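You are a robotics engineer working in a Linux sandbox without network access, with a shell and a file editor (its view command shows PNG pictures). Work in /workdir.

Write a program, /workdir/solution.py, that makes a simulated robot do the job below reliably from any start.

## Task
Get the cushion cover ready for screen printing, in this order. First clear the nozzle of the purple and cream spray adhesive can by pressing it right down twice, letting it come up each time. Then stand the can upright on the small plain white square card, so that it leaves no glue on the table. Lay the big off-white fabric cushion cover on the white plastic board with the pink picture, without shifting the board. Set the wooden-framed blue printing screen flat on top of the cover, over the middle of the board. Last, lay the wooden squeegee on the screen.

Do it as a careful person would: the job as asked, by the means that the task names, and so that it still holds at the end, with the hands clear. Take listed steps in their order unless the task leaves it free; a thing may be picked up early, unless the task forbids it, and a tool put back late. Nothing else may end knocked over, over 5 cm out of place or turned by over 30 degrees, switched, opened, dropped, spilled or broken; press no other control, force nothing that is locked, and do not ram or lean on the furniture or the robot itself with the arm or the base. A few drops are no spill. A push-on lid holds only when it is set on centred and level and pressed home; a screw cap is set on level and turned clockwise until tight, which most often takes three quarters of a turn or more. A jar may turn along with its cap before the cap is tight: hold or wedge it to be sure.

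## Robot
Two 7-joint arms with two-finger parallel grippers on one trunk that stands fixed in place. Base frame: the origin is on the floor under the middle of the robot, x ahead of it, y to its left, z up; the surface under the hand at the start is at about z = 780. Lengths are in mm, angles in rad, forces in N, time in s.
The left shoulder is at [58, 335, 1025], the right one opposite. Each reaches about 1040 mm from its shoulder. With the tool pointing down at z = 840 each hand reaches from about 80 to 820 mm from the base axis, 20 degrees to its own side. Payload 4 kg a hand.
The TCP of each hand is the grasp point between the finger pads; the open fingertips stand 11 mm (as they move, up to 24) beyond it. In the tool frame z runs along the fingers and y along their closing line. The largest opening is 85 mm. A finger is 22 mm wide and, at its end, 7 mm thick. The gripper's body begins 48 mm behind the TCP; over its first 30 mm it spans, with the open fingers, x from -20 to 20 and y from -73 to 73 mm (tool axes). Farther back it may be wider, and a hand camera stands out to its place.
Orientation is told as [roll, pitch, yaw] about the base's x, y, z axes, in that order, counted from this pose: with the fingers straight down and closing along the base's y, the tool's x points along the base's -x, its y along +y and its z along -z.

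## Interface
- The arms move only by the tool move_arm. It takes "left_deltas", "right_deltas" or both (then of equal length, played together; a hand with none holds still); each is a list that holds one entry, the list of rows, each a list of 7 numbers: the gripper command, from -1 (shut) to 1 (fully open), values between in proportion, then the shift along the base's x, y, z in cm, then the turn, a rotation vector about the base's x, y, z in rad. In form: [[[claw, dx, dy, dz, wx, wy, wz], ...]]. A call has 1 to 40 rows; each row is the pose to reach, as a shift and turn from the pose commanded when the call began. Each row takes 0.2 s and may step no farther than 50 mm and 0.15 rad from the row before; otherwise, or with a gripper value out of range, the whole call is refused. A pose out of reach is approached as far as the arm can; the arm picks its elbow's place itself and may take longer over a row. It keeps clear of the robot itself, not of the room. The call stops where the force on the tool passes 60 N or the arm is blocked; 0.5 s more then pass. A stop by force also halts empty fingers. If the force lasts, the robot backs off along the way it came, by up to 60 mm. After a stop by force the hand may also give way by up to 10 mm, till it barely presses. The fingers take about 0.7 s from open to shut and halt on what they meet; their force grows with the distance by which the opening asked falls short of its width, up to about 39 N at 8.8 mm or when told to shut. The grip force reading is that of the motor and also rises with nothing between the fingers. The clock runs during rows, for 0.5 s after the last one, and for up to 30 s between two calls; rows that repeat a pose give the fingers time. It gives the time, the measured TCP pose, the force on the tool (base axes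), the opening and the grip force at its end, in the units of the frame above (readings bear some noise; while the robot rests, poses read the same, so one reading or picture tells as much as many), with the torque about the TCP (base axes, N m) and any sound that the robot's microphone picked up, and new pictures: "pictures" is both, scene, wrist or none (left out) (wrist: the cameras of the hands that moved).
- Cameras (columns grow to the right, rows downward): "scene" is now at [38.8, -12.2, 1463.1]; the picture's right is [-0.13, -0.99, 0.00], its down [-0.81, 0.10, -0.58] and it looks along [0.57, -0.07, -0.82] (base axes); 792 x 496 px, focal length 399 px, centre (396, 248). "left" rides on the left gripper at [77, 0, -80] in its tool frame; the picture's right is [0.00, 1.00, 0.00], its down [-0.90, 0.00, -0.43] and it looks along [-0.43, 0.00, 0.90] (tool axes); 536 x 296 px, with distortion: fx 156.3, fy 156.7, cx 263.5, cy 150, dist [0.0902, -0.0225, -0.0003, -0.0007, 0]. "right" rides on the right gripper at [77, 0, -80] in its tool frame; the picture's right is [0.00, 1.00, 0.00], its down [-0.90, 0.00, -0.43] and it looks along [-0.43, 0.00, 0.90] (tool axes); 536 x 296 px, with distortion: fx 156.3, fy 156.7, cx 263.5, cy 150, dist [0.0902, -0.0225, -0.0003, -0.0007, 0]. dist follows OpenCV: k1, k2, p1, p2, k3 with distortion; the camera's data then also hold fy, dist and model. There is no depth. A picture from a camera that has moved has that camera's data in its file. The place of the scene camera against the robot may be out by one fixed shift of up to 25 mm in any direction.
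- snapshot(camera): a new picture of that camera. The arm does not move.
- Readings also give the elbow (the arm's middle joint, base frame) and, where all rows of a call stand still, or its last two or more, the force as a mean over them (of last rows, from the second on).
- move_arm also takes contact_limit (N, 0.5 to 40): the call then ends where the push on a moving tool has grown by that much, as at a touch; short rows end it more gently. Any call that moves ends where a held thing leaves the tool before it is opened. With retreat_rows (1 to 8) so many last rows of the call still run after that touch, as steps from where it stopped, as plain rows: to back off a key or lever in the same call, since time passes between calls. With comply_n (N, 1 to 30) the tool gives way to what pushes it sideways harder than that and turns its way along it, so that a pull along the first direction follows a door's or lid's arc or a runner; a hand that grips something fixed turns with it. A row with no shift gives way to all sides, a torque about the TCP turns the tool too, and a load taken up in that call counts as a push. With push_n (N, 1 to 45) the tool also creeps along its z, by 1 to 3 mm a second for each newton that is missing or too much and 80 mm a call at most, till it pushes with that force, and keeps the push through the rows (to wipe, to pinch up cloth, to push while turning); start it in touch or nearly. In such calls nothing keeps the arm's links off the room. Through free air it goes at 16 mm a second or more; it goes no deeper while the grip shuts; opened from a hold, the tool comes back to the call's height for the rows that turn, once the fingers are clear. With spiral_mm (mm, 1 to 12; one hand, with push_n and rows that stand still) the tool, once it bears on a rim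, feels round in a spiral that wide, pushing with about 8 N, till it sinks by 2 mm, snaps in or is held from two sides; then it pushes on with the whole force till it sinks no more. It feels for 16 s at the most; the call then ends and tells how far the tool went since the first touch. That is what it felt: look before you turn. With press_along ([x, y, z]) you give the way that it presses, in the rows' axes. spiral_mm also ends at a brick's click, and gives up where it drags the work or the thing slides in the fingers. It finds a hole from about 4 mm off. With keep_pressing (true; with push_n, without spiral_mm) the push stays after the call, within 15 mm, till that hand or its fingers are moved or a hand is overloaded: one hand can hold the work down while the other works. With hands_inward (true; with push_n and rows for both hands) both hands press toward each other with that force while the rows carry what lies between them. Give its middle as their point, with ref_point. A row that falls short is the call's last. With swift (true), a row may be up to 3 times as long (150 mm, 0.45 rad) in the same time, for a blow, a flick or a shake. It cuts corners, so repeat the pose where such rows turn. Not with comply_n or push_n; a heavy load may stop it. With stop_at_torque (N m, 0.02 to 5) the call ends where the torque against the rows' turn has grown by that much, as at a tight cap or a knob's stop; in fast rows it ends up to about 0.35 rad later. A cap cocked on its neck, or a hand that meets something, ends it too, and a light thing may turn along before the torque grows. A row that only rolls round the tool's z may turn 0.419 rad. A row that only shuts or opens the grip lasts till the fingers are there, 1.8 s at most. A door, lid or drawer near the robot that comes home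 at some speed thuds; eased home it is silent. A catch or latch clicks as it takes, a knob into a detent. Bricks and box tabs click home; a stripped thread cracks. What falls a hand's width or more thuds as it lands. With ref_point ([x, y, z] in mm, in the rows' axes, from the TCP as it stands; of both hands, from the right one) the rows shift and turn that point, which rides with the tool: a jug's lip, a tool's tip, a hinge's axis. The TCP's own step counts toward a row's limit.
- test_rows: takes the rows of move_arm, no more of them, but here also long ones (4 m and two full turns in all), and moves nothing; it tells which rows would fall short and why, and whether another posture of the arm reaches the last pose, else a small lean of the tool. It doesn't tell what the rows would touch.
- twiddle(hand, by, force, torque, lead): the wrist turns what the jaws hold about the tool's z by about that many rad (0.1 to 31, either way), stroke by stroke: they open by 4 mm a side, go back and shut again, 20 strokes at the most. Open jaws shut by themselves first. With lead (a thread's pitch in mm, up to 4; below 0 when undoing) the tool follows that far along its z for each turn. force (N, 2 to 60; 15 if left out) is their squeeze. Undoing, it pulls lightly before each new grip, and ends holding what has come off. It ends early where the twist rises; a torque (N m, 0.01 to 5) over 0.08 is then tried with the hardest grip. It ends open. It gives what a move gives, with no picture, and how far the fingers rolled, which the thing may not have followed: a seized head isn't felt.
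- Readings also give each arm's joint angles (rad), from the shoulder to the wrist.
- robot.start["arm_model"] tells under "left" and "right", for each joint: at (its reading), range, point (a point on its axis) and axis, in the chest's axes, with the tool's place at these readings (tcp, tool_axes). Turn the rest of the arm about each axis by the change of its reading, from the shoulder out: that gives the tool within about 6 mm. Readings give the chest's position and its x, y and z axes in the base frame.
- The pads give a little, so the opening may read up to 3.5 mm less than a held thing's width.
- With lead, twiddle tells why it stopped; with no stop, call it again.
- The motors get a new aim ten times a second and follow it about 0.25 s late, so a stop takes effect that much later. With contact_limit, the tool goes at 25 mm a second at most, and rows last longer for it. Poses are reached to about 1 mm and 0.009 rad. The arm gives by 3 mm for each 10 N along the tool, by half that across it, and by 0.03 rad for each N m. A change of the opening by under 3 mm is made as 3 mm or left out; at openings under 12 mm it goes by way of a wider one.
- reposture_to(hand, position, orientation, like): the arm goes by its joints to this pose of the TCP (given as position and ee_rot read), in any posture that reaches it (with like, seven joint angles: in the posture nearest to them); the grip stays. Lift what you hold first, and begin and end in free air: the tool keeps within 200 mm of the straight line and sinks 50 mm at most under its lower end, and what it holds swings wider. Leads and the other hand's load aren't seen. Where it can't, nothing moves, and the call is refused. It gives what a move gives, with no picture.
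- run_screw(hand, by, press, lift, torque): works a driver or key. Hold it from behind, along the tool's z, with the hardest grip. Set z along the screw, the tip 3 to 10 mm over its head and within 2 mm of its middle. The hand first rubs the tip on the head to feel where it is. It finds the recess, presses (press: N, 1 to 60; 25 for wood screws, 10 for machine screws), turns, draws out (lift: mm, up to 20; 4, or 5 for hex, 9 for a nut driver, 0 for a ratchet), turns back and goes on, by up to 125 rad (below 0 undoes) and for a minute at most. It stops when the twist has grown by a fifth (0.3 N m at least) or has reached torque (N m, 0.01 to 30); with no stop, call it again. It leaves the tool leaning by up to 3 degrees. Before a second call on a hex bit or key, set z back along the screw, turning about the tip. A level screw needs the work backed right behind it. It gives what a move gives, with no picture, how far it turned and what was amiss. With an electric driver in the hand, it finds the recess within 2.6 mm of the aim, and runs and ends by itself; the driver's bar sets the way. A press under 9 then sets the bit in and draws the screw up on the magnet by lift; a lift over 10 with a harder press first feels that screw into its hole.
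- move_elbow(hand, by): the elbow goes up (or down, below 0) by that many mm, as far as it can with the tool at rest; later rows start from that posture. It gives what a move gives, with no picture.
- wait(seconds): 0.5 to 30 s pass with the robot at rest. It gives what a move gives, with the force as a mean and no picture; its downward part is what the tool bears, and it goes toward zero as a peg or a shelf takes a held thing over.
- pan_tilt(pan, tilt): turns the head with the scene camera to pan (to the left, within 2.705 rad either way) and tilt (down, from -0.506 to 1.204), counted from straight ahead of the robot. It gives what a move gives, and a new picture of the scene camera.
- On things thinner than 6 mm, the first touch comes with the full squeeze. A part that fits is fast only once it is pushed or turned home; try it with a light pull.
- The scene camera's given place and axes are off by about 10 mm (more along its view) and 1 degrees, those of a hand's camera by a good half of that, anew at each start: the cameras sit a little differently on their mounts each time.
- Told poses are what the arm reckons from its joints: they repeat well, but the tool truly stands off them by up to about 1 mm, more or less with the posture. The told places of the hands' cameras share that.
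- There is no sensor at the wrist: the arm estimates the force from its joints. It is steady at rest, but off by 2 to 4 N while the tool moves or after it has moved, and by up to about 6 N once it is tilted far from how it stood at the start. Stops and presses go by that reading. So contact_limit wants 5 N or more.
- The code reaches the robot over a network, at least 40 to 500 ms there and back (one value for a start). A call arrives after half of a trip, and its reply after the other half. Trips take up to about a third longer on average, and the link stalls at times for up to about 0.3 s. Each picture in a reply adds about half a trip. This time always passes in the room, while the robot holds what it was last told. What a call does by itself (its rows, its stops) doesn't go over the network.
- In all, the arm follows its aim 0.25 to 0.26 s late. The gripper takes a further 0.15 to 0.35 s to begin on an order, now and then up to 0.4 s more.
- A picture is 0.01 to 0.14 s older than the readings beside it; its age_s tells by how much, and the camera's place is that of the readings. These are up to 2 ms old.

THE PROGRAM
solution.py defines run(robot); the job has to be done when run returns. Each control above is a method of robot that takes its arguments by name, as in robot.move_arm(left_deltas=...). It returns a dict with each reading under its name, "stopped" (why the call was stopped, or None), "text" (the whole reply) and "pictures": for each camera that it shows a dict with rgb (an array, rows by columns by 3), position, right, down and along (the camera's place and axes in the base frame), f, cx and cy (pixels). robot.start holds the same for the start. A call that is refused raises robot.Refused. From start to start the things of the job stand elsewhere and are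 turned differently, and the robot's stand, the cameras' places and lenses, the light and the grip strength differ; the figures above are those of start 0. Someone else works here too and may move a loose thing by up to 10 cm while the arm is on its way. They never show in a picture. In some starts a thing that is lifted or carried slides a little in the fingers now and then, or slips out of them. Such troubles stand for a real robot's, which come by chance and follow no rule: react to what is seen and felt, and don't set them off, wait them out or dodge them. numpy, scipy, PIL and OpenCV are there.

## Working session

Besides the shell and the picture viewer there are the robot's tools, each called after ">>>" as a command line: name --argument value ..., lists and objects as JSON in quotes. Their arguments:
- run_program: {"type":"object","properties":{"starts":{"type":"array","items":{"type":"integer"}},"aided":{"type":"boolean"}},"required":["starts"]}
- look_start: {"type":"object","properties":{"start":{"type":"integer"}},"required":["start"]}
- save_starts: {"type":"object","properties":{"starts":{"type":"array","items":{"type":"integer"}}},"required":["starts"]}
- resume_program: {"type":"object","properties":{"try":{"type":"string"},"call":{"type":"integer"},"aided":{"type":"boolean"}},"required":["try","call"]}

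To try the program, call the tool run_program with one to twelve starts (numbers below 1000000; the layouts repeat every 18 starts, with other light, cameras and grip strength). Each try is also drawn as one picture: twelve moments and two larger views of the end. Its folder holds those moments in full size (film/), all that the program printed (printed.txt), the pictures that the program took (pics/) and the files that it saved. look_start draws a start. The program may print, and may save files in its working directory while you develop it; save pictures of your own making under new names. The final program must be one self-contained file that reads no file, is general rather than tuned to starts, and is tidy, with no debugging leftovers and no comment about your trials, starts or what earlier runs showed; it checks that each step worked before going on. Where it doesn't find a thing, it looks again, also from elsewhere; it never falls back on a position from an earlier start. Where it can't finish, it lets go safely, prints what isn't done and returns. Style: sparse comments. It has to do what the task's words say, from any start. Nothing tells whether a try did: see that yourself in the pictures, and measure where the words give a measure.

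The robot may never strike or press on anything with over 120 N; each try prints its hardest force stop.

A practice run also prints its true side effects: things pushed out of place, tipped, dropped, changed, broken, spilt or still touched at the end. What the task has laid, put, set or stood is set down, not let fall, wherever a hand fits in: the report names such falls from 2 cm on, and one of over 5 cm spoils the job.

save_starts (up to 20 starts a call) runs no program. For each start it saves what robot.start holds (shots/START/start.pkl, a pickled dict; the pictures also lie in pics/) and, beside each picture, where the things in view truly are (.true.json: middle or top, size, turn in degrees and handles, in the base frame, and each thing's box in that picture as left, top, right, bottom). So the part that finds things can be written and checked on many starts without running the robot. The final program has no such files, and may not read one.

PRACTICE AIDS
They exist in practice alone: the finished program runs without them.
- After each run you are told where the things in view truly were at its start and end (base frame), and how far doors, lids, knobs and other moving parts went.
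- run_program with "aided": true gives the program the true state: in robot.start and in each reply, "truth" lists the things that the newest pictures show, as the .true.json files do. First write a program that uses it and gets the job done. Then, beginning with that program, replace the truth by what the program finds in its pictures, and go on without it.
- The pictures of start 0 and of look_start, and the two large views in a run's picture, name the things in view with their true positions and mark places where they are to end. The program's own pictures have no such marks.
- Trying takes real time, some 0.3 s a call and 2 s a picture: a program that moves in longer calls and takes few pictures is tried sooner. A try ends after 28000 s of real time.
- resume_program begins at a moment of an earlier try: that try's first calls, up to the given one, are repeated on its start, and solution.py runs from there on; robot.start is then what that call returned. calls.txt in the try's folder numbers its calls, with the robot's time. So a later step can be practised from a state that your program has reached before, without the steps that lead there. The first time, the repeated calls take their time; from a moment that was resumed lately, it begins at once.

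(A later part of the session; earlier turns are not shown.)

>>> run_program --starts '[433,434,436,437,439,440,441,443,444,446,448,449]'

```text
start 433: the program ran to its end; ended at 339 s after 192 calls; force stops 0; side effects: none; picture: runs/031_start433/film.png
truly, at the start (base frame, mm): spray nozzle middle [777.0, -10.0, 1009.0], slid to -0.0 (shut 0.0, open 3.0); spray adhesive can middle [777.0, -10.0, 888.0], turned 164.0 degrees; test card middle [970.0, -135.0, 781.0], turned 21.0 degrees; calico cushion cover middle [433.0, -364.0, 781.0], its own corners [[676.0, -603.0, 782.0], [677.0, -133.0, 781.0], [190.0, -133.0, 782.0], [189.0, -600.0, 782.0]], 100% lying open; plastic board middle [395.0, 49.0, 781.0], turned -97.0 degrees; printing screen middle [466.0, 659.0, 791.0], turned 83.0 degrees; squeegee middle [640.0, 344.0, 791.0], turned 90.0 degrees; masking tape roll middle [443.0, -679.0, 803.0], turned 110.0 degrees
truly, at the end (base frame, mm): spray nozzle middle [960.0, -125.0, 1010.0], slid to -0.0 (shut 0.0, open 3.0); spray adhesive can middle [960.0, -125.0, 890.0], turned 153.0 degrees; test card middle [970.0, -135.0, 781.0], turned 20.0 degrees; calico cushion cover middle [401.0, 59.0, 782.0], its own corners [[644.0, -180.0, 781.0], [636.0, 280.0, 781.0], [168.0, 285.0, 790.0], [157.0, -177.0, 780.0]], 100% lying open; printing screen middle [395.0, 49.0, 795.0], turned 82.0 degrees; squeegee middle [396.0, 47.0, 796.0], turned 98.0 degrees; masking tape roll middle [443.0, -679.0, 803.0], turned 110.0 degrees
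truly, parts that move: spray nozzle slides from 0 (shut) to 3 (open) mm: -0 at the start, -0 to 3 on the way, -0 at the end

start 434: the program ran to its end; ended at 374 s after 197 calls; force stops 0; side effects: none; picture: runs/031_start434/film.png
truly, at the start (base frame, mm): spray nozzle middle [733.0, -6.0, 1009.0], slid to -0.0 (shut 0.0, open 3.0); spray adhesive can middle [733.0, -6.0, 888.0], turned 80.0 degrees; test card middle [887.0, -199.0, 781.0], turned -4.0 degrees; calico cushion cover middle [433.0, -364.0, 781.0], its own corners [[676.0, -603.0, 782.0], [677.0, -133.0, 781.0], [190.0, -133.0, 782.0], [189.0, -600.0, 782.0]], 100% lying open; plastic board middle [346.0, 60.0, 781.0], turned 94.0 degrees; printing screen middle [400.0, 500.0, 791.0], turned -171.0 degrees; squeegee middle [640.0, 344.0, 791.0], turned 90.0 degrees
truly, at the end (base frame, mm): spray nozzle middle [891.0, -199.0, 1010.0], slid to -0.0 (shut 0.0, open 3.0); spray adhesive can middle [891.0, -199.0, 890.0], turned 63.0 degrees; test card middle [887.0, -199.0, 781.0], turned -4.0 degrees; calico cushion cover middle [361.0, 68.0, 782.0], its own corners [[603.0, -172.0, 782.0], [598.0, 289.0, 781.0], [137.0, 292.0, 754.0], [125.0, -163.0, 753.0]], 100% lying open; printing screen middle [344.0, 58.0, 795.0], turned -85.0 degrees; squeegee middle [346.0, 58.0, 796.0], turned 140.0 degrees; masking tape roll middle [443.0, -679.0, 803.0], turned 110.0 degrees
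truly, parts that move: spray nozzle slides from 0 (shut) to 3 (open) mm: -0 at the start, -0 to 3 on the way, -0 at the end

start 436: the program ran to its end; ended at 391 s after 217 calls; force stops 0; side effects: none; picture: runs/031_start436/film.png
truly, at the start (base frame, mm): spray nozzle middle [797.0, 188.0, 1009.0], slid to -0.0 (shut 0.0, open 3.0); spray adhesive can middle [797.0, 188.0, 888.0], turned -154.0 degrees; test card middle [805.0, -9.0, 781.0], turned -82.0 degrees; calico cushion cover middle [433.0, -314.0, 781.0], its own corners [[676.0, -553.0, 782.0], [677.0, -83.0, 781.0], [191.0, -83.0, 782.0], [189.0, -550.0, 782.0]], 100% lying open; plastic board middle [331.0, 171.0, 781.0], turned -91.0 degrees; printing screen middle [306.0, 647.0, 791.0], turned -168.0 degrees; squeegee middle [640.0, 394.0, 791.0], turned 90.0 degrees
truly, at the end (base frame, mm): spray nozzle middle [807.0, -7.0, 1010.0], slid to -0.0 (shut 0.0, open 3.0); spray adhesive can middle [807.0, -7.0, 890.0], turned -166.0 degrees; test card middle [805.0, -9.0, 781.0], turned -82.0 degrees; calico cushion cover middle [357.0, 178.0, 782.0], its own corners [[596.0, -64.0, 782.0], [595.0, 401.0, 789.0], [144.0, 402.0, 750.0], [113.0, -50.0, 759.0]], 100% lying open; printing screen middle [329.0, 171.0, 795.0], turned -107.0 degrees; squeegee middle [330.0, 171.0, 796.0], turned 149.0 degrees; masking tape roll middle [443.0, -629.0, 803.0], turned 110.0 degrees
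truly, parts that move: spray nozzle slides from 0 (shut) to 3 (open) mm: -0 at the start, -0 to 3 on the way, -0 at the end

start 437: the program ran to its end; ended at 313 s after 172 calls; force stops 0; side effects: none; picture: runs/031_start437/film.png
truly, at the start (base frame, mm): spray nozzle middle [874.0, 157.0, 1009.0], slid to -0.0 (shut 0.0, open 3.0); spray adhesive can middle [874.0, 157.0, 888.0], turned 114.0 degrees; test card middle [987.0, -42.0, 781.0], turned -118.0 degrees; calico cushion cover middle [483.0, -414.0, 781.0], its own corners [[726.0, -653.0, 782.0], [727.0, -183.0, 781.0], [240.0, -183.0, 782.0], [239.0, -650.0, 782.0]], 100% lying open; plastic board middle [488.0, -16.0, 781.0], turned -94.0 degrees; printing screen middle [400.0, 568.0, 791.0], turned -23.0 degrees; squeegee middle [690.0, 294.0, 791.0], turned 90.0 degrees
truly, at the end (base frame, mm): spray nozzle middle [952.0, -60.0, 1010.0], slid to -0.0 (shut 0.0, open 3.0); spray adhesive can middle [952.0, -60.0, 890.0], turned 99.0 degrees; test card middle [987.0, -42.0, 781.0], turned -118.0 degrees; calico cushion cover middle [483.0, -9.0, 782.0], its own corners [[725.0, -248.0, 781.0], [718.0, 217.0, 781.0], [254.0, 214.0, 781.0], [238.0, -244.0, 783.0]], 100% lying open; printing screen middle [490.0, -18.0, 795.0], turned -109.0 degrees; squeegee middle [494.0, -20.0, 796.0], turned 86.0 degrees; masking tape roll middle [493.0, -729.0, 803.0], turned 110.0 degrees
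truly, parts that move: spray nozzle slides from 0 (shut) to 3 (open) mm: -0 at the start, -0 to -0 on the way, -0 at the end

start 439: the program ran to its end; ended at 389 s after 216 calls; force stops 0; side effects: none; picture: runs/031_start439/film.png
truly, at the start (base frame, mm): spray nozzle middle [768.0, 181.0, 1009.0], slid to -0.0 (shut 0.0, open 3.0); spray adhesive can middle [768.0, 181.0, 888.0], turned 19.0 degrees; test card middle [943.0, 56.0, 781.0], turned -1.0 degrees; calico cushion cover middle [483.0, -314.0, 781.0], its own corners [[726.0, -553.0, 782.0], [727.0, -83.0, 781.0], [240.0, -83.0, 782.0], [239.0, -550.0, 782.0]], 100% lying open; plastic board middle [496.0, 134.0, 781.0], turned 90.0 degrees; printing screen middle [378.0, 553.0, 791.0], turned 25.0 degrees; squeegee middle [690.0, 394.0, 791.0], turned 90.0 degrees
truly, at the end (base frame, mm): spray nozzle middle [945.0, 57.0, 1010.0], slid to -0.0 (shut 0.0, open 3.0); spray adhesive can middle [945.0, 57.0, 890.0], turned 30.0 degrees; test card middle [943.0, 56.0, 781.0], turned -1.0 degrees; calico cushion cover middle [490.0, 140.0, 783.0], its own corners [[733.0, -92.0, 781.0], [700.0, 359.0, 781.0], [279.0, 373.0, 782.0], [246.0, -90.0, 790.0]], 99% lying open; printing screen middle [496.0, 132.0, 795.0], turned 90.0 degrees; squeegee middle [496.0, 131.0, 796.0], turned 91.0 degrees; masking tape roll middle [493.0, -629.0, 803.0], turned 110.0 degrees
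truly, parts that move: spray nozzle slides from 0 (shut) to 3 (open) mm: -0 at the start, -0 to 3 on the way, -0 at the end

start 440: the program ran to its end; ended at 334 s after 169 calls; force stops 0; side effects: none; picture: runs/031_start440/film.png
truly, at the start (base frame, mm): spray nozzle middle [751.0, 1.0, 1009.0], slid to -0.0 (shut 0.0, open 3.0); spray adhesive can middle [751.0, 1.0, 888.0], turned 90.0 degrees; test card middle [850.0, -409.0, 781.0], turned -12.0 degrees; calico cushion cover middle [433.0, -414.0, 781.0], its own corners [[676.0, -653.0, 782.0], [677.0, -183.0, 781.0], [190.0, -183.0, 782.0], [189.0, -650.0, 782.0]], 100% lying open; plastic board middle [481.0, 14.0, 781.0], turned 91.0 degrees; printing screen middle [371.0, 547.0, 791.0], turned -84.0 degrees; squeegee middle [640.0, 294.0, 791.0], turned 90.0 degrees
truly, at the end (base frame, mm): spray nozzle middle [852.0, -408.0, 1010.0], slid to -0.0 (shut 0.0, open 3.0); spray adhesive can middle [852.0, -408.0, 890.0], turned 59.0 degrees; test card middle [850.0, -409.0, 781.0], turned -12.0 degrees; calico cushion cover middle [475.0, 21.0, 782.0], its own corners [[718.0, -218.0, 781.0], [713.0, 243.0, 785.0], [243.0, 242.0, 789.0], [231.0, -215.0, 783.0]], 100% lying open; printing screen middle [482.0, 14.0, 795.0], turned -74.0 degrees; squeegee middle [482.0, 13.0, 796.0], turned 91.0 degrees
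truly, parts that move: spray nozzle slides from 0 (shut) to 3 (open) mm: -0 at the start, -0 to 3 on the way, -0 at the end

start 441: the program ran to its end; ended at 348 s after 195 calls; force stops 0; side effects: none; picture: runs/031_start441/film.png
truly, at the start (base frame, mm): spray nozzle middle [814.0, 149.0, 1009.0], slid to -0.0 (shut 0.0, open 3.0); spray adhesive can middle [814.0, 149.0, 888.0], turned 68.0 degrees; test card middle [900.0, -113.0, 781.0], turned -21.0 degrees; calico cushion cover middle [483.0, -364.0, 781.0], its own corners [[726.0, -603.0, 782.0], [727.0, -133.0, 781.0], [240.0, -133.0, 782.0], [239.0, -600.0, 782.0]], 100% lying open; plastic board middle [529.0, 46.0, 781.0], turned 88.0 degrees; printing screen middle [389.0, 475.0, 791.0], turned 38.0 degrees; squeegee middle [690.0, 344.0, 791.0], turned 90.0 degrees
truly, at the end (base frame, mm): spray nozzle middle [898.0, -107.0, 1010.0], slid to -0.0 (shut 0.0, open 3.0); spray adhesive can middle [898.0, -107.0, 890.0], turned 50.0 degrees; test card middle [900.0, -113.0, 781.0], turned -21.0 degrees; calico cushion cover middle [516.0, 54.0, 782.0], its own corners [[758.0, -185.0, 783.0], [753.0, 271.0, 781.0], [283.0, 283.0, 788.0], [271.0, -180.0, 783.0]], 100% lying open; printing screen middle [525.0, 44.0, 795.0], turned 89.0 degrees; squeegee middle [526.0, 42.0, 796.0], turned 89.0 degrees; masking tape roll middle [493.0, -679.0, 803.0], turned 110.0 degrees
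truly, parts that move: spray nozzle slides from 0 (shut) to 3 (open) mm: -0 at the start, -0 to 3 on the way, -0 at the end

start 443: the program ran to its end; ended at 460 s after 211 calls; force stops 0; side effects: none; picture: runs/031_start443/film.png
truly, at the start (base frame, mm): spray nozzle middle [790.0, 160.0, 1009.0], slid to -0.0 (shut 0.0, open 3.0); spray adhesive can middle [790.0, 160.0, 888.0], turned 30.0 degrees; test card middle [860.0, -159.0, 781.0], turned 12.0 degrees; calico cushion cover middle [483.0, -314.0, 781.0], its own corners [[726.0, -553.0, 782.0], [727.0, -83.0, 781.0], [240.0, -83.0, 782.0], [239.0, -550.0, 782.0]], 100% lying open; plastic board middle [496.0, 134.0, 781.0], turned 90.0 degrees; printing screen middle [400.0, 599.0, 791.0], turned -104.0 degrees; squeegee middle [690.0, 394.0, 791.0], turned 90.0 degrees
truly, at the end (base frame, mm): spray nozzle middle [862.0, -159.0, 1010.0], slid to -0.0 (shut 0.0, open 3.0); spray adhesive can middle [862.0, -159.0, 890.0], turned 3.0 degrees; test card middle [860.0, -159.0, 781.0], turned 12.0 degrees; calico cushion cover middle [485.0, 145.0, 782.0], its own corners [[724.0, -96.0, 782.0], [728.0, 367.0, 781.0], [256.0, 374.0, 786.0], [237.0, -87.0, 783.0]], 100% lying open; printing screen middle [494.0, 133.0, 795.0], turned -90.0 degrees; squeegee middle [496.0, 131.0, 796.0], turned 91.0 degrees; masking tape roll middle [493.0, -629.0, 803.0], turned 110.0 degrees
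truly, parts that move: spray nozzle slides from 0 (shut) to 3 (open) mm: -0 at the start, -0 to 3 on the way, -0 at the end

start 444: the program ran to its end; ended at 355 s after 218 calls; force stops 0; side effects: none; picture: runs/031_start444/film.png
truly, at the start (base frame, mm): spray nozzle middle [767.0, -87.0, 1009.0], slid to -0.0 (shut 0.0, open 3.0); spray adhesive can middle [767.0, -87.0, 888.0], turned 163.0 degrees; test card middle [1009.0, -97.0, 781.0], turned -24.0 degrees; calico cushion cover middle [483.0, -364.0, 781.0], its own corners [[726.0, -603.0, 782.0], [727.0, -133.0, 781.0], [241.0, -133.0, 782.0], [239.0, -600.0, 782.0]], 100% lying open; plastic board middle [496.0, 84.0, 781.0], turned 90.0 degrees; printing screen middle [416.0, 413.0, 791.0], turned 90.0 degrees; squeegee middle [690.0, 344.0, 791.0], turned 90.0 degrees
truly, at the end (base frame, mm): spray adhesive can middle [963.0, -94.0, 890.0], turned 159.0 degrees; test card middle [1009.0, -97.0, 781.0], turned -24.0 degrees; calico cushion cover middle [480.0, 95.0, 782.0], its own corners [[717.0, -148.0, 782.0], [724.0, 312.0, 781.0], [265.0, 321.0, 787.0], [230.0, -132.0, 785.0]], 100% lying open; printing screen middle [497.0, 85.0, 795.0], turned 105.0 degrees; squeegee middle [498.0, 84.0, 796.0], turned 91.0 degrees; masking tape roll middle [494.0, -679.0, 803.0], turned 110.0 degrees
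truly, parts that move: spray nozzle slides from 0 (shut) to 3 (open) mm: -0 at the start, -0 to 3 on the way, -0 at the end

start 446: the program ran to its end; ended at 414 s after 218 calls; force stops 0; side effects: none; picture: runs/031_start446/film.png
truly, at the start (base frame, mm): spray nozzle middle [938.0, 134.0, 1009.0], slid to -0.0 (shut 0.0, open 3.0); spray adhesive can middle [938.0, 134.0, 888.0], turned -154.0 degrees; test card middle [919.0, -56.0, 781.0], turned -68.0 degrees; calico cushion cover middle [433.0, -314.0, 781.0], its own corners [[676.0, -553.0, 782.0], [677.0, -83.0, 781.0], [190.0, -83.0, 782.0], [189.0, -550.0, 782.0]], 100% lying open; plastic board middle [356.0, 177.0, 781.0], turned -90.0 degrees; printing screen middle [464.0, 663.0, 791.0], turned 90.0 degrees; squeegee middle [640.0, 394.0, 791.0], turned 90.0 degrees
truly, at the end (base frame, mm): spray nozzle middle [909.0, -49.0, 1010.0], slid to -0.0 (shut 0.0, open 3.0); spray adhesive can middle [909.0, -49.0, 890.0], turned -166.0 degrees; test card middle [919.0, -56.0, 781.0], turned -68.0 degrees; calico cushion cover middle [363.0, 183.0, 782.0], its own corners [[603.0, -56.0, 783.0], [596.0, 403.0, 794.0], [147.0, 408.0, 751.0], [130.0, -44.0, 747.0]], 99% lying open; printing screen middle [356.0, 179.0, 795.0], turned 91.0 degrees; squeegee middle [358.0, 180.0, 796.0], turned 91.0 degrees; masking tape roll middle [443.0, -629.0, 803.0], turned 110.0 degrees
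truly, parts that move: spray nozzle slides from 0 (shut) to 3 (open) mm: -0 at the start, -0 to -0 on the way, -0 at the end

start 448: the program ran to its end; ended at 723 s after 422 calls; force stops 0; side effects: none; picture: runs/031_start448/film.png
truly, at the start (base frame, mm): spray nozzle middle [561.0, -107.0, 1009.0], slid to -0.0 (shut 0.0, open 3.0); spray adhesive can middle [561.0, -107.0, 888.0], turned -6.0 degrees; test card middle [328.0, 132.0, 781.0], turned 29.0 degrees; calico cushion cover middle [867.0, 514.0, 781.0], its own corners [[624.0, 753.0, 782.0], [623.0, 283.0, 781.0], [1110.0, 283.0, 782.0], [1111.0, 750.0, 782.0]], 100% lying open; plastic board middle [905.0, 121.0, 781.0], turned 92.0 degrees; printing screen middle [947.0, -326.0, 791.0], turned 88.0 degrees; squeegee middle [660.0, -194.0, 791.0], turned -90.0 degrees; rubber drum of the hand roller middle [320.0, -700.0, 801.0], turned to -0.2 degrees (shut -36000.0, open 36000.0); hand roller middle [321.0, -795.0, 797.0], turned -90.0 degrees
truly, at the end (base frame, mm): spray nozzle middle [328.0, 131.0, 1010.0], slid to -0.0 (shut 0.0, open 3.0); spray adhesive can middle [328.0, 131.0, 890.0], turned -36.0 degrees; test card middle [328.0, 132.0, 781.0], turned 29.0 degrees; calico cushion cover middle [926.0, 257.0, 787.0], its own corners [[637.0, 322.0, 781.0], [899.0, -24.0, 782.0], [1096.0, 301.0, 792.0], [1099.0, 465.0, 781.0]], 61% lying open; plastic board middle [905.0, 121.0, 781.0], turned 92.0 degrees; printing screen middle [899.0, 119.0, 799.0], turned 91.0 degrees; squeegee middle [906.0, 118.0, 800.0], turned -14.0 degrees
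truly, parts that move: spray nozzle slides from 0 (shut) to 3 (open) mm: -0 at the start, -0 to 3 on the way, -0 at the end; rubber drum of the hand roller turns from -36000 (shut) to 36000 (open) degrees: -0.2 at the start, -0.2 to -0.2 on the way, -0.2 at the end
Trouble: the screen did not get to its place.

start 449: the program ran to its end; ended at 439 s after 216 calls; force stops 0; side effects: none; picture: runs/031_start449/film.png
truly, at the start (base frame, mm): spray nozzle middle [830.0, -15.0, 1009.0], slid to -0.0 (shut 0.0, open 3.0); spray adhesive can middle [830.0, -15.0, 888.0], turned 172.0 degrees; test card middle [966.0, -178.0, 781.0], turned 4.0 degrees; calico cushion cover middle [433.0, -364.0, 781.0], its own corners [[676.0, -603.0, 782.0], [677.0, -133.0, 781.0], [190.0, -133.0, 782.0], [189.0, -600.0, 782.0]], 100% lying open; plastic board middle [404.0, 57.0, 781.0], turned -84.0 degrees; printing screen middle [297.0, 498.0, 791.0], turned 4.0 degrees; squeegee middle [640.0, 344.0, 791.0], turned 90.0 degrees
truly, at the end (base frame, mm): spray nozzle middle [967.0, -176.0, 1010.0], slid to -0.0 (shut 0.0, open 3.0); spray adhesive can middle [967.0, -176.0, 890.0], turned 160.0 degrees; test card middle [966.0, -178.0, 781.0], turned 4.0 degrees; calico cushion cover middle [406.0, 66.0, 782.0], its own corners [[646.0, -175.0, 781.0], [644.0, 286.0, 781.0], [176.0, 291.0, 781.0], [160.0, -167.0, 782.0]], 100% lying open; printing screen middle [402.0, 62.0, 795.0], turned -84.0 degrees; squeegee middle [404.0, 61.0, 796.0], turned 96.0 degrees; masking tape roll middle [443.0, -679.0, 803.0], turned 110.0 degrees
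truly, parts that move: spray nozzle slides from 0 (shut) to 3 (open) mm: -0 at the start, -0 to 3 on the way, -0 at the end
```

```bash
cd /workdir && python dev/sum.py 031 | cut -c1-900; awk '/plan_drag/{f=1} f' runs/031_start448/trace.txt | cut -c1-170 | grep -v -e search -e swing | head -120
```

```text
== 433 (L1) T338 g42 droop0.00 el1087 press1 stand1 move4 drag1 | 
   72 spot card -> None  ; 75 spot card -> None  ; 170 pinch w3.6 w2.9 True ; drawn 1.00 w3.6 w2.9
== 434 (L2) T373 g45 droop0.00 el1202 press1 stand1 move4 drag1 | 
   84 spot card -> None  ; 87 spot card -> None  ; 242 pinch w2.8 w2.4 True ; drawn 1.00 w2.8 w2.4
== 436 (L4) T390 g20 droop0.00 el1134 press1 stand1 move4 drag2 | 
   65 spot card -> None  ; 69 spot card -> None  ; 71 spot card -> None  ; 216 pinch w2.4 w2.0 True ; 217   play 3 l[ 640. -111.  844.] F[ 2. -0. -1.] w2.4 el1225..STOP stopped in row 3 (right hand): the held thing left the tool; the comma  g20 ; drawn 0.00 w2.4 w0.7 ; 274 pinch w3.7 w3.1 True ; drawn 1.00 w3.7 w3.1
== 437 (L5) T312 g41 droop0.00 el1174 press1 stand1 move3 drag1 | 
   73 spot card -> None  ; 76 spot card -> None  ; 80 spot card -> None  ; 82 spot card -> None  ; 182 pinch w2.3 w4.4 True ; drawn 1.00 w2.3 w3.9
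== 439 (L7) T388 g41 droop0.00 el1085 press1 stand1 move5 drag1 | 
   229 spot board -> None  ; 236 pinch w2.4 w1.9 True ; drawn 1.00 w2.4 w1.9
== 440 (L8) T332 g34 droop0.00 el1200 press1 stand1 move3 drag1 | 
   64 spot card -> None  ; 182 spot board -> None  ; 191 pinch w2.7 w3.5 True ; drawn 1.00 w2.7 w3.2 ; 273   play 7 l[442. 144. 819.] F[ 2. -0.  2.] w28.1 el1378 r..STOP stopped in row 7 (left hand): the force on the tool changed by as much  g32 ; 274   play 3 l[443. 144. 819.] F[ 1. -1.  0.] w28.1 el1377 r..STOP stopped in row 3 (left hand): the force on the tool changed by as much  g32 ; 274 lower {l:809.13 r:809.86} -> False 
== 441 (L9) T347 g38 droop0.00 el1145 press1 stand1 move4 drag1 | 
   72 spot card -> None  ; 76 spot card -> None  ; 79 spot card -> None  ; 82 spot card -> None  ; 235 pinch w3.5 w2.3 True ; drawn 1.00 w3.5 w2.3
== 443 (L11) T458 g22 droop0.00 el1076 press1 stand2 move4 drag1 | 
   78 spot card -> None  ; 89   play 7 r[829. -15. 949.] F[ 2.  0. -0.] w64.0 el1269 er..STOP stopped in row 4 (right hand): the force on the tool changed by as muc  g22 ; 89 lower {r:917.00} -> False  ; 127 spot card -> None  ; 151   play 7 r[ 862. -158.  928.] F[ 0. -1. -3.] w64.0 el126..STOP stopped in row 7 (right hand): the force on the tool changed by as muc  g21 ; 152 lower {r:917.00} -> False  ; 329 pinch w2.9 w4.0 True ; drawn 1.00 w2.9 w3.6
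== 444 (L12) T354 g34 droop0.00 el1188 press5 stand1 move4 drag1 | 
   88 spot card -> None  ; 90 spot card -> None  ; 240 pinch w3.6 True ; drawn 1.00 w2.3 w2.3
== 446 (L14) T414 g39 droop0.00 el1094 press1 stand1 move5 drag1 | 
   236 pinch w2.4 True ; drawn 1.00 w2.4 w2.4 ; 352   play 7 l[531. 179. 814.] F[-1.  0.  2.] w28.1 el1340 r..STOP stopped in row 7 (right hand): the force on the tool changed by as muc  g36 ; 354   play 2 l[531. 179. 813.] F[-2.  0.  2.] w28.1 el1341 r..STOP stopped in row 2 (right hand): the force on the tool changed by as muc  g36 ; 354 lower {l:809.13 r:809.13} -> False 
== 448 (L16) T722 g22 droop0.00 el1047 press1 stand1 move17 drag1 | Trouble: the screen did not get to its place.
   533 pinch w3.1 w4.4 True ; drawn 1.00 w2.7 w2.0 ; 605   play 7 l[784. 252. 822.] F[-2.  3.  2.] w27.9 el1257 r..STOP stopped in row 7 (left hand): the force on the tool changed by as much  g21 ; 606   play 3 l[786. 252. 820.] F[0. 2. 2.] w27.9 el1252 r[80..STOP stopped in row 3 (left hand): the force on the tool changed by as much  g21 ; 608 lower {l:807.53 r:811.55} -> False  ; 652   play 8 l[902. 250. 821.] F[-0.  1.  1.] w54.7 el1200 r..STOP stopped in row 8 (left hand): the force on the tool changed by as much  g1 ; 654 lower {l:810.42 r:810.42} -> False  ; 663 lower {l:811.22 r:811.22} -> False 
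== 449 (L17) T438 g25 droop0.00 el1146 press1 stand1 move5 drag1 | 
   64 spot card -> None  ; 67 spot card -> None  ; 70 spot card -> None  ; 234 pinch w3.1 w3.1 True ; drawn 1.00 w3.1 w3.1
505 plan_drag  -> ({l:((left [958. 328.   0.] [ 0. -1.  0.] 51.00 0.01 0.72) [-1. -1.  0.]) r:((right [661. 317.   0.] [ 1. -1.  0.] 59.00 0.78 0.90) [ 0. -0.  0.])} ) 8s
525 spot cover -> (867,518,-0) 
525 spot board -> (905,120,2) 
529   play 4 l[944. 302. 833.] F[ 0.  0. -1.] w51.3 el1185 r[672. 285. 832.] F[ 1. -1. -2.] w59.2 el1215 err 1 1   g0
530   play 3 l[944. 302. 808.] F[-1.  1. -1.] w51.3 el1171 r[671. 285. 805.] F[ 1.  0. -1.] w59.2 el1199 err 1 0   g0
533   play 11 l[944. 326. 808.] F[-4. -1.  6.] w3.1 el1173 r[651. 305. 805.] F[ 2. -2.  6.] w4.4 el1197 err 3 4   g22
533 pinch_up  -> True 
535   play 3 l[940. 329. 841.] F[-1.  2. -1.] w2.7 el1190 r[645. 301. 838.] F[ 1. -2. -2.] w2.0 el1224 err 10 12   g22
537   play 5 l[954. 216. 841.] F[-2.  1. -2.] w2.7 el1181 r[662. 187. 839.] F[ 1.  0. -1.] w2.0 el1266 err 10 12   g22
539   play 4 l[966. 126. 841.] F[-2.  0. -1.] w2.7 el1155 r[677.  97. 839.] F[ 1.  1. -1.] w2.0 el1284 err 9 12   g22
541   play 4 l[967.  35. 841.] F[-1.  0. -1.] w2.7 el1124 r[679.   5. 841.] F[ 1.  2. -2.] w2.0 el1300 err 8 11   g21
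542   play 4 l[966. -56. 838.] F[ 0. -0. -2.] w2.7 el1070 r[680. -86. 841.] F[ 1.  1. -1.] w2.0 el1307 err 9 11   g22
542 draw_cover  -> 1.00 
544   play 4 l[964. -54. 809.] F[-1. -1.  2.] w2.7 el1047 r[678. -87. 808.] F[2. 1. 4.] w2.0 el1291 err 6 9   g22
548   play 8 l[964. -54. 878.] F[-0. -1. -2.] w29.9 el1104 r[ 702. -113.  876.] F[-1.  2. -1.] w29.9 el1309 err 8 12   g0
552   play 10 l[953. 232. 887.] F[ 0.  2. -0.] w29.9 el1204 r[659. 203. 884.] F[ 0.  1. -2.] w29.9 el1284 err 8 12   g0
559   play 3 l[ 520.  449. 1150.] F[-0.  1. -1.] w85.3 el1445 err 0   g0
567   play 3 r[ 520. -450. 1150.] F[ 1. -0. -0.] w85.3 el1445 err 0   g0
567 spot cover -> (904,122,2) 
567 plan_move  -> (((left (-105 135) 0 0 1.00) (right (-105 -135) 0 0 0.40)) (905,120,2)) 
580 spot screen -> (739,-509,-10) 
580 reachable  -> True 
584   play 5 l[ 648. -356.  839.] F[-1.  1. -1.] w54.4 el1083 r[ 607. -623.  843.] F[-2.  2.  0.] w54.4 el1341 err 0 0   g0
586   play 8 l[ 648. -356.  803.] F[-1.  3. -1.] w54.4 el1058 r[ 607. -623.  807.] F[0. 2. 1.] w54.4 el1323 err 1 1   g0
586 lower {l:803.53 r:807.55} -> True 
588   play 3 l[ 648. -356.  805.] F[-0.  2. -1.] w27.9 el1058 r[ 607. -624.  808.] F[0. 2. 1.] w27.9 el1324 err 2 1   g20
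590   play 6 l[ 648. -355.  837.] F[-1.  3. -0.] w27.9 el1086 r[ 606. -623.  843.] F[-1. -2. -4.] w27.9 el1341 err 5 2   g21
592   play 7 l[ 672. -244.  840.] F[ 2.  4. -1.] w27.9 el1187 r[ 643. -514.  846.] F[-1. -2. -5.] w27.9 el1350 err 2 1   g21
594   play 7 l[ 696. -133.  840.] F[ 1.  4. -2.] w27.9 el1223 r[ 677. -404.  845.] F[-2. -4. -5.] w27.9 el1346 err 2 0   g21
597   play 7 l[721. -24. 842.] F[-0.  6. -2.] w27.9 el1252 r[ 712. -296.  846.] F[ 0. -5. -2.] w27.9 el1328 err 1 2   g20
598   play 6 l[741.  68. 842.] F[ 1.  6. -1.] w27.9 el1279 r[ 741. -203.  846.] F[-0. -5. -4.] w27.9 el1301 err 1 0   g21
600   play 6 l[762. 159. 842.] F[2. 5. 0.] w27.9 el1285 r[ 771. -113.  846.] F[ 0. -5. -4.] w27.9 el1261 err 0 2   g20
602   play 6 l[782. 251. 841.] F[-1.  6. -2.] w27.9 el1279 r[800. -20. 846.] F[-1. -6. -1.] w27.9 el1192 err 1 1   g21
605   play 7 l[784. 252. 822.] F[-2.  3.  2.] w27.9 el1257 r[803. -19. 822.] F[ 0. -0. -0.] w27.9 el1186 err 14 11 STOP stopped in row 7 (left hand): the force on the too
606   play 3 l[786. 252. 820.] F[0. 2. 2.] w27.9 el1252 r[804. -19. 818.] F[1. 1. 1.] w27.9 el1186 err 12 6 STOP stopped in row 3 (left hand): the force on the tool chang
608   play 3 l[786. 252. 817.] F[-4.  4. 10.] w27.9 el1247 r[804. -20. 815.] F[ 1. -1.  4.] w27.9 el1186 err 9 3   g21
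608 lower {l:807.53 r:811.55} -> False 
610   play 3 l[786. 252. 818.] F[-1.  1.  1.] w53.7 el1249 r[802. -20. 812.] F[ 0. -0.  1.] w53.7 el1181 err 11 3   g0
612   play 5 l[784. 251. 921.] F[ 0.  1. -3.] w53.7 el1328 r[802. -20. 926.] F[ 0.  2. -1.] w53.7 el1212 err 2 1   g0
626   play 3 l[ 520.  450. 1150.] F[-0.  3. -2.] w85.3 el1445 err 0   g0
634   play 3 r[ 520. -450. 1150.] F[ 1.  2. -0.] w85.3 el1445 err 0   g0
634 spot screen -> (917,120,3) 
634 plan_move  -> (((left (0 135) 0 0 0.60) (right (-105 -135) 0 0 0.60)) (905,120,2)) 
646 spot screen -> (914,117,2) 
646 reachable  -> True 
650   play 5 l[901. 252. 846.] F[-1.  0. -1.] w54.4 el1212 r[807. -22. 846.] F[2. 1. 0.] w54.4 el1238 err 0 1   g0
652   play 8 l[902. 250. 821.] F[-0.  1.  1.] w54.7 el1200 r[807. -22. 811.] F[-1.  2. -0.] w54.4 el1222 err 10 1 STOP stopped in row 8 (left hand): the force on the tool
654   play 3 l[904. 250. 819.] F[-2.  0.  9.] w55.8 el1198 r[807. -22. 811.] F[-0.  2. -0.] w54.4 el1221 err 9 1   g2
654 lower {l:810.42 r:810.42} -> False 
655   play 1 l[903. 251. 819.] F[-1.  1.  8.] w55.1 el1199 r[807. -22. 812.] F[-1.  1. -2.] w54.4 el1222 err 7 1   g2
657   play 3 l[902. 252. 818.] F[-2.  1.  6.] w28.6 el1199 r[808. -22. 813.] F[ 0.  2. -0.] w27.9 el1223 err 5 1   g21
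659   play 6 l[900. 253. 842.] F[-4.  0. -3.] w27.9 el1209 r[808. -22. 844.] F[ 2.  2. -2.] w27.9 el1237 err 3 1   g21
660   play 2 l[891. 254. 845.] F[-3. -0. -5.] w27.9 el1222 r[798. -20. 846.] F[ 4.  3. -1.] w27.9 el1244 err 1 1   g21
662   play 7 l[893. 254. 819.] F[-2.  1.  2.] w27.9 el1210 r[799. -20. 815.] F[4. 2. 2.] w27.9 el1229 err 8 4   g21
663   play 1 l[893. 255. 819.] F[-2.  1.  2.] w28.6 el1210 r[800. -20. 812.] F[2. 2. 4.] w28.6 el1227 err 8 1   g21
663 lower {l:811.22 r:811.22} -> False 
665   play 3 l[893. 256. 816.] F[-0.  2.  2.] w54.1 el1209 r[797. -20. 808.] F[1. 1. 2.] w54.1 el1226 err 5 5   g0
667   play 5 l[892. 256. 928.] F[-0.  2. -1.] w54.1 el1253 r[796. -20. 922.] F[-0.  1. -1.] w54.1 el1273 err 2 5   g0
673   play 3 l[ 520.  450. 1150.] F[ 1.  1. -1.] w84.7 el1445 err 1   g0
681   play 3 r[ 520. -450. 1150.] F[ 1.  2. -1.] w84.7 el1445 err 0   g0
681 spot screen -> (904,121,1) 
681 plan_move  -> (((left (0 10) 0 0 0.60)) (904,121,-14)) 
688 spot squeegee -> (478,-193,-90) 
688 reachable  -> True 
692   play 5 l[ 489. -188.  845.] F[ 0. -1. -1.] w84.7 el1304 err 1   g0
694   play 8 l[ 489. -189.  810.] F[ 2. -1.  0.] w84.7 el1284 err 1   g0
694 lower {l:809.42} -> True 
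696   play 3 l[ 490. -188.  812.] F[ 1. -0.  1.] w68.7 el1286 err 3   g22
698   play 6 l[ 487. -189.  845.] F[ 1. -1. -4.] w68.7 el1306 err 3   g22
700   play 7 l[ 582. -117.  847.] F[-0. -1. -3.] w68.7 el1309 err 0   g22
702   play 7 l[673. -45. 847.] F[-2. -0. -2.] w68.7 el1299 err 1   g22
704   play 6 l[750.  15. 848.] F[-1.  0. -2.] w68.7 el1278 err 1   g22
706   play 6 l[826.  73. 847.] F[-0. -0. -1.] w68.7 el1239 err 1   g21
708   play 6 l[902. 131. 848.] F[-0.  0. -2.] w68.7 el1175 err 0   g22
710   play 7 l[904. 131. 821.] F[-3.  1.  3.] w68.7 el1160 err 6   g22
710 lower {l:815.42} -> True 
714   play 3 l[903. 131. 822.] F[-1.  1. -1.] w85.3 el1161 err 6   g0
716   play 5 l[903. 132. 930.] F[-0. -1. -0.] w85.3 el1197 err 1   g0
716 spot squeegee -> (904,119,-14) 
722 spot can -> (328,132,0) 
722 spot card -> (328,132,29) 
722 spot squeegee -> (909,120,-14) 
722 spot screen -> (904,121,1) 
```

View /workdir/runs/031_start448/film.png

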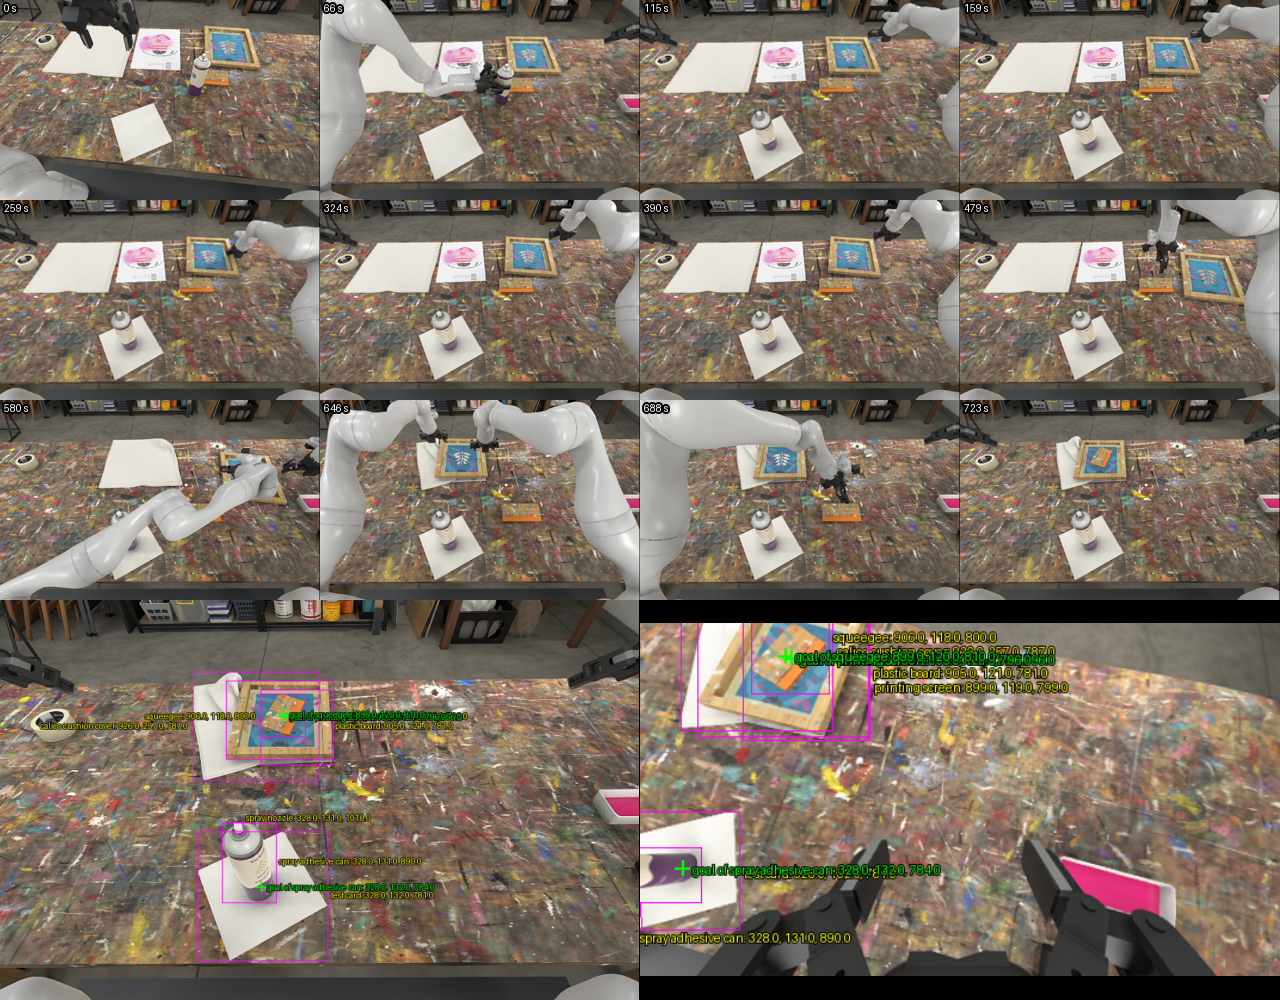

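```bash
cd /workdir && awk '/plan_move/{f=1} /plan_drag/{f=0} f' runs/031_start448/trace.txt | cut -c1-150 | grep -v -e search -e swing | head -75; echo ...;  grep -e plan_move -e droop -e "spot screen" runs/031_start448/trace.txt | cut -c1-150; grep -h "plan_move.*left.*right" runs/031_start*/trace.txt | cut -c1-150
```

```text
104 plan_move  -> (((right (0 -135) 0 0 0.80)) (939,-297,-2)) 3s
115 spot screen -> (946,-327,-2) 
115 reachable  -> True 
118   play 5 r[ 930. -462.  841.] F[ 1.  3. -0.] w54.1 el1201 err 1   g0
120   play 7 r[ 931. -463.  806.] F[-1.  2.  1.] w54.1 el1181 err 1   g0
120 lower {r:805.86} -> True 
122   play 3 r[ 931. -462.  806.] F[-1.  2.  1.] w27.9 el1181 err 1   g20
124   play 6 r[ 931. -462.  843.] F[ 0.  2. -5.] w28.6 el1203 err 1   g21
125   play 3 r[ 925. -431.  844.] F[-0.  2. -6.] w28.6 el1214 err 1   g21
128   play 8 r[ 924. -432.  806.] F[ 1.  1. -0.] w27.9 el1192 err 1   g20
128 lower {r:805.86} -> True 
130   play 3 r[ 924. -431.  806.] F[ 1.  1. -0.] w53.7 el1193 err 1   g0
132   play 5 r[ 924. -432.  921.] F[ 0.  1. -1.] w53.7 el1250 err 0   g0
132 spot screen -> (941,-296,-3) 
132 plan_move  -> (((right (0 -135) 0 0 0.80)) (941,-326,-3)) 7s
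142   play 1 r[ 925. -430.  921.] F[ 0.  2. -1.] w53.7 el1250 err 0   g0
142 spot screen -> (941,-296,-3) 
142 reachable  -> True 
145   play 5 r[ 925. -431.  840.] F[ 1.  2. -2.] w53.7 el1212 err 1   g0
147   play 7 r[ 925. -431.  806.] F[0. 0. 0.] w53.7 el1192 err 0   g0
147 lower {r:805.86} -> True 
149   play 3 r[ 925. -431.  806.] F[0. 0. 0.] w27.9 el1192 err 0   g21
151   play 6 r[ 925. -430.  844.] F[-0.  1. -6.] w27.9 el1214 err 0   g22
153   play 3 r[ 925. -461.  844.] F[-0.  1. -5.] w28.6 el1209 err 0   g22
155   play 8 r[ 924. -461.  807.] F[ 1.  2. -3.] w27.9 el1188 err 1   g22
155 lower {r:805.86} -> True 
157   play 3 r[ 925. -460.  806.] F[ 0.  2. -2.] w53.7 el1187 err 1   g0
159   play 5 r[ 925. -460.  921.] F[-1.  0. -1.] w53.7 el1244 err 1   g0
159 spot screen -> (943,-326,-4) 
159 plan_move  -> (((right (0 -135) 0 0 0.80)) (935,-297,-4)) 2s
164   play 1 r[ 925. -460.  922.] F[ 0. -1. -1.] w53.7 el1245 err 1   g0
164 spot screen -> (942,-326,-3) 
164 reachable  -> True 
167   play 5 r[ 924. -460.  841.] F[ 0.  2. -1.] w53.7 el1208 err 0   g0
169   play 8 r[ 924. -460.  806.] F[-0.  1.  0.] w53.7 el1188 err 0   g0
169 lower {r:805.86} -> True 
171   play 3 r[ 924. -460.  806.] F[0. 2. 1.] w27.9 el1189 err 0   g22
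173   play 6 r[ 925. -460.  843.] F[ 0.  2. -5.] w27.9 el1209 err 1   g22
175   play 3 r[ 917. -431.  844.] F[ 1.  1. -5.] w27.9 el1222 err 0   g22
177   play 8 r[ 916. -430.  806.] F[ 0.  1. -3.] w27.9 el1200 err 1   g22
177 lower {r:805.86} -> True 
179   play 3 r[ 917. -430.  806.] F[ 0.  1. -0.] w53.7 el1200 err 1   g0
181   play 5 r[ 916. -430.  921.] F[ 0.  2. -1.] w53.7 el1258 err 1   g0
181 spot screen -> (937,-295,-4) 
181 plan_move  -> (((right (0 -135) 0 0 0.60)) (937,-325,-4)) 9s
194 spot screen -> (937,-295,-5) 
194 reachable  -> True 
198   play 5 r[ 919. -430.  843.] F[-0.  2.  2.] w53.7 el1185 err 1   g0
200   play 8 r[ 919. -430.  807.] F[0. 2. 1.] w53.7 el1169 err 0   g0
200 lower {r:807.22} -> True 
202   play 3 r[ 919. -430.  807.] F[0. 2. 1.] w27.9 el1169 err 0   g22
204   play 6 r[ 919. -429.  845.] F[-0.  0. -6.] w28.6 el1187 err 0   g21
206   play 3 r[ 919. -460.  844.] F[-1.  2. -4.] w28.6 el1179 err 1   g22
208   play 8 r[ 920. -460.  808.] F[ 1.  2. -3.] w27.9 el1163 err 1   g21
208 lower {r:807.22} -> True 
210   play 3 r[ 919. -460.  808.] F[ 0.  2. -0.] w53.7 el1164 err 0   g0
212   play 5 r[ 919. -460.  922.] F[ 0.  2. -1.] w53.7 el1203 err 1   g0
212 spot screen -> (940,-325,-5) 
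212 plan_move  -> (((right (0 -135) 0 0 0.80)) (940,-295,-5)) 2s
218 spot screen -> (939,-325,-5) 
218 reachable  -> True 
222   play 5 r[ 918. -458.  841.] F[-0.  2. -1.] w53.7 el1215 err 0   g0
224   play 8 r[ 918. -458.  807.] F[-0.  2.  0.] w53.7 el1195 err 1   g0
224 lower {r:805.86} -> True 
226   play 3 r[ 918. -458.  806.] F[ 0.  2. -0.] w27.9 el1195 err 0   g22
228   play 6 r[ 918. -459.  843.] F[ 0.  2. -6.] w27.9 el1217 err 1   g22
229   play 3 r[ 918. -429.  844.] F[-0.  0. -5.] w27.9 el1221 err 0   g22
231   play 8 r[ 918. -429.  807.] F[ 0.  1. -1.] w27.9 el1199 err 1   g22
231 lower {r:805.86} -> True 
233   play 3 r[ 919. -428.  806.] F[0. 0. 0.] w53.7 el1199 err 1   g0
235   play 5 r[ 918. -429.  920.] F[ 1.  1. -1.] w53.7 el1256 err 1   g0
235 spot screen -> (941,-295,-6) 
235 plan_move  -> (((right (0 -135) 0 0 0.60)) (933,-324,-6)) 7s
246 spot screen -> (942,-295,-5) 
246 reachable  -> True 
...
23 spot screen -> (947,-326,-2) 
104 spot screen -> (947,-326,-2) 
104 plan_move  -> (((right (0 -135) 0 0 0.80)) (939,-297,-2)) 3s
115 spot screen -> (946,-327,-2) 
132 spot screen -> (941,-296,-3) 
132 plan_move  -> (((right (0 -135) 0 0 0.80)) (941,-326,-3)) 7s
142 spot screen -> (941,-296,-3) 
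159 spot screen -> (943,-326,-4) 
159 plan_move  -> (((right (0 -135) 0 0 0.80)) (935,-297,-4)) 2s
164 spot screen -> (942,-326,-3) 
181 spot screen -> (937,-295,-4) 
181 plan_move  -> (((right (0 -135) 0 0 0.60)) (937,-325,-4)) 9s
194 spot screen -> (937,-295,-5) 
212 spot screen -> (940,-325,-5) 
212 plan_move  -> (((right (0 -135) 0 0 0.80)) (940,-295,-5)) 2s
218 spot screen -> (939,-325,-5) 
235 spot screen -> (941,-295,-6) 
235 plan_move  -> (((right (0 -135) 0 0 0.60)) (933,-324,-6)) 7s
246 spot screen -> (942,-295,-5) 
263 spot screen -> (936,-322,-6) 
263 plan_move  -> (((right (0 -135) 0 0 0.80)) (957,-301,-6)) 2s
269 spot screen -> (936,-322,-6) 
288 spot screen -> (961,-301,-7) 
288 plan_move  -> (((right (0 -135) 0 0 0.80)) (935,-316,-7)) 2s
293 spot screen -> (961,-301,-7) 
310 spot screen -> (937,-315,-7) 
310 plan_move  -> (((right (0 -135) 0 0 0.60)) (937,-345,-7)) 10s
324 spot screen -> (937,-315,-7) 
341 spot screen -> (939,-343,-8) 
341 plan_move  -> (((right (0 -135) 0 0 0.60)) (939,-313,-8)) 3s
346 spot screen -> (939,-343,-8) 
363 spot screen -> (941,-313,-9) 
363 plan_move  -> (((right (0 -135) 0 0 0.60)) (934,-342,-9)) 2s
368 spot screen -> (941,-313,-9) 
385 spot screen -> (935,-341,-9) 
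385 plan_move  -> (((right (0 -135) 0 0 0.60)) (935,-311,-9)) 
390 spot screen -> (935,-341,-9) 
407 spot screen -> (937,-310,-10) 
416 spot screen -> (937,-310,-10) 
416 plan_move  -> (((left (-105 135) 0 0 1.00) (right (0 -135) 0 0 0.60)) (739,-508,-10)) 6s
437 spot screen -> (937,-311,-10) 
474 spot screen -> (739,-508,-10) 
474 plan_move  -> (((right (0 10) 3.14 0 0.00)) (481,-194,270)) 
505 spot screen -> (739,-508,-10) 
567 plan_move  -> (((left (-105 135) 0 0 1.00) (right (-105 -135) 0 0 0.40)) (905,120,2)) 
580 spot screen -> (739,-509,-10) 
634 spot screen -> (917,120,3) 
634 plan_move  -> (((left (0 135) 0 0 0.60) (right (-105 -135) 0 0 0.60)) (905,120,2)) 
646 spot screen -> (914,117,2) 
681 spot screen -> (904,121,1) 
681 plan_move  -> (((left (0 10) 0 0 0.60)) (904,121,-14)) 
722 spot screen -> (904,121,1) 
199 plan_move  -> (((left (0 135) 3.14 0 0.00) (right (175 65) 4.71 0 1.00)) (394,49,218)) 6s
256 plan_move  -> (((left (0 -135) 3.14 0 -0.20) (right (0 135) 3.14 0 0.00)) (394,49,-187)) 2s
113 plan_move  -> (((left (0 -135) 0 0 0.20) (right (-105 135) 0 0 0.60)) (372,600,99)) 5s
274 plan_move  -> (((left (0 -135) 3.14 0 0.00) (right (-105 135) 3.14 0 -0.60)) (346,59,185)) 
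93 plan_move  -> (((left (0 135) 0 0 -0.20) (right (-105 135) 0 0 0.80)) (320,699,102)) 12s
304 plan_move  -> (((left (-175 0) 4.71 0 0.00) (right (-105 135) 0 0 0.80)) (331,170,164)) 2s
212 plan_move  -> (((left (0 135) 0 0 0.00) (right (-105 -135) 0 0 0.60)) (488,-16,-19)) 6s
103 plan_move  -> (((left (0 -135) 0 0 0.00) (right (-105 135) 0 0 1.00)) (376,682,115)) 16s
263 plan_move  -> (((left (0 -135) 3.14 0 0.00) (right (-105 135) 0 0 1.00)) (495,134,135)) 4s
314 plan_move  -> (((left (0 -135) 3.14 0 0.00) (right (0 135) 3.14 0 0.00)) (495,134,-180)) 
232 plan_move  -> (((left (0 135) 0 0 0.00) (right (-175 -65) 4.71 0 -0.80)) (480,14,16)) 
106 plan_move  -> (((left (0 -135) 3.14 0 0.00) (right (-175 65) 4.71 0 0.60)) (387,605,128)) 14s
262 plan_move  -> (((left (0 -135) 3.14 0 0.00) (right (-175 65) 4.71 0 0.60)) (527,46,-181)) 4s
166 plan_move  -> (((left (0 -135) 3.14 0 0.00) (right (-175 65) 4.71 0 1.00)) (359,637,166)) 37s
362 plan_move  -> (((left (0 -135) 3.14 0 0.00) (right (-175 65) 4.71 0 1.00)) (495,134,-180)) 
106 plan_move  -> (((left (0 -135) 0 0 0.00) (right (-175 -65) 1.57 0 1.00)) (415,594,-0)) 14s
267 plan_move  -> (((left (0 -135) 0 0 0.00) (right (-175 -65) 4.71 0 -0.80)) (496,84,15)) 
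85 plan_move  -> (((left (0 -135) 0 0 0.00) (right (-175 -65) 1.57 0 1.00)) (437,677,-0)) 22s
267 plan_move  -> (((left (0 -135) 0 0 0.00) (right (-175 -65) 1.57 0 1.00)) (356,177,45)) 5s
326 plan_move  -> (((left (175 0) 4.71 0 0.00) (right (0 -135) 0 0 0.00)) (356,177,0)) 2s
416 plan_move  -> (((left (-105 135) 0 0 1.00) (right (0 -135) 0 0 0.60)) (739,-508,-10)) 6s
567 plan_move  -> (((left (-105 135) 0 0 1.00) (right (-105 -135) 0 0 0.40)) (905,120,2)) 
634 plan_move  -> (((left (0 135) 0 0 0.60) (right (-105 -135) 0 0 0.60)) (905,120,2)) 
96 plan_move  -> (((left (0 -135) 0 0 0.00) (right (-105 -135) 0 0 0.80)) (275,575,94)) 13s
266 plan_move  -> (((left (0 -135) 0 0 0.00) (right (-105 -135) 3.14 0 -0.80)) (404,57,66)) 13s
346 plan_move  -> (((left (0 135) 0 0 0.00) (right (0 -135) 0 0 0.00)) (404,57,6)) 3s
```

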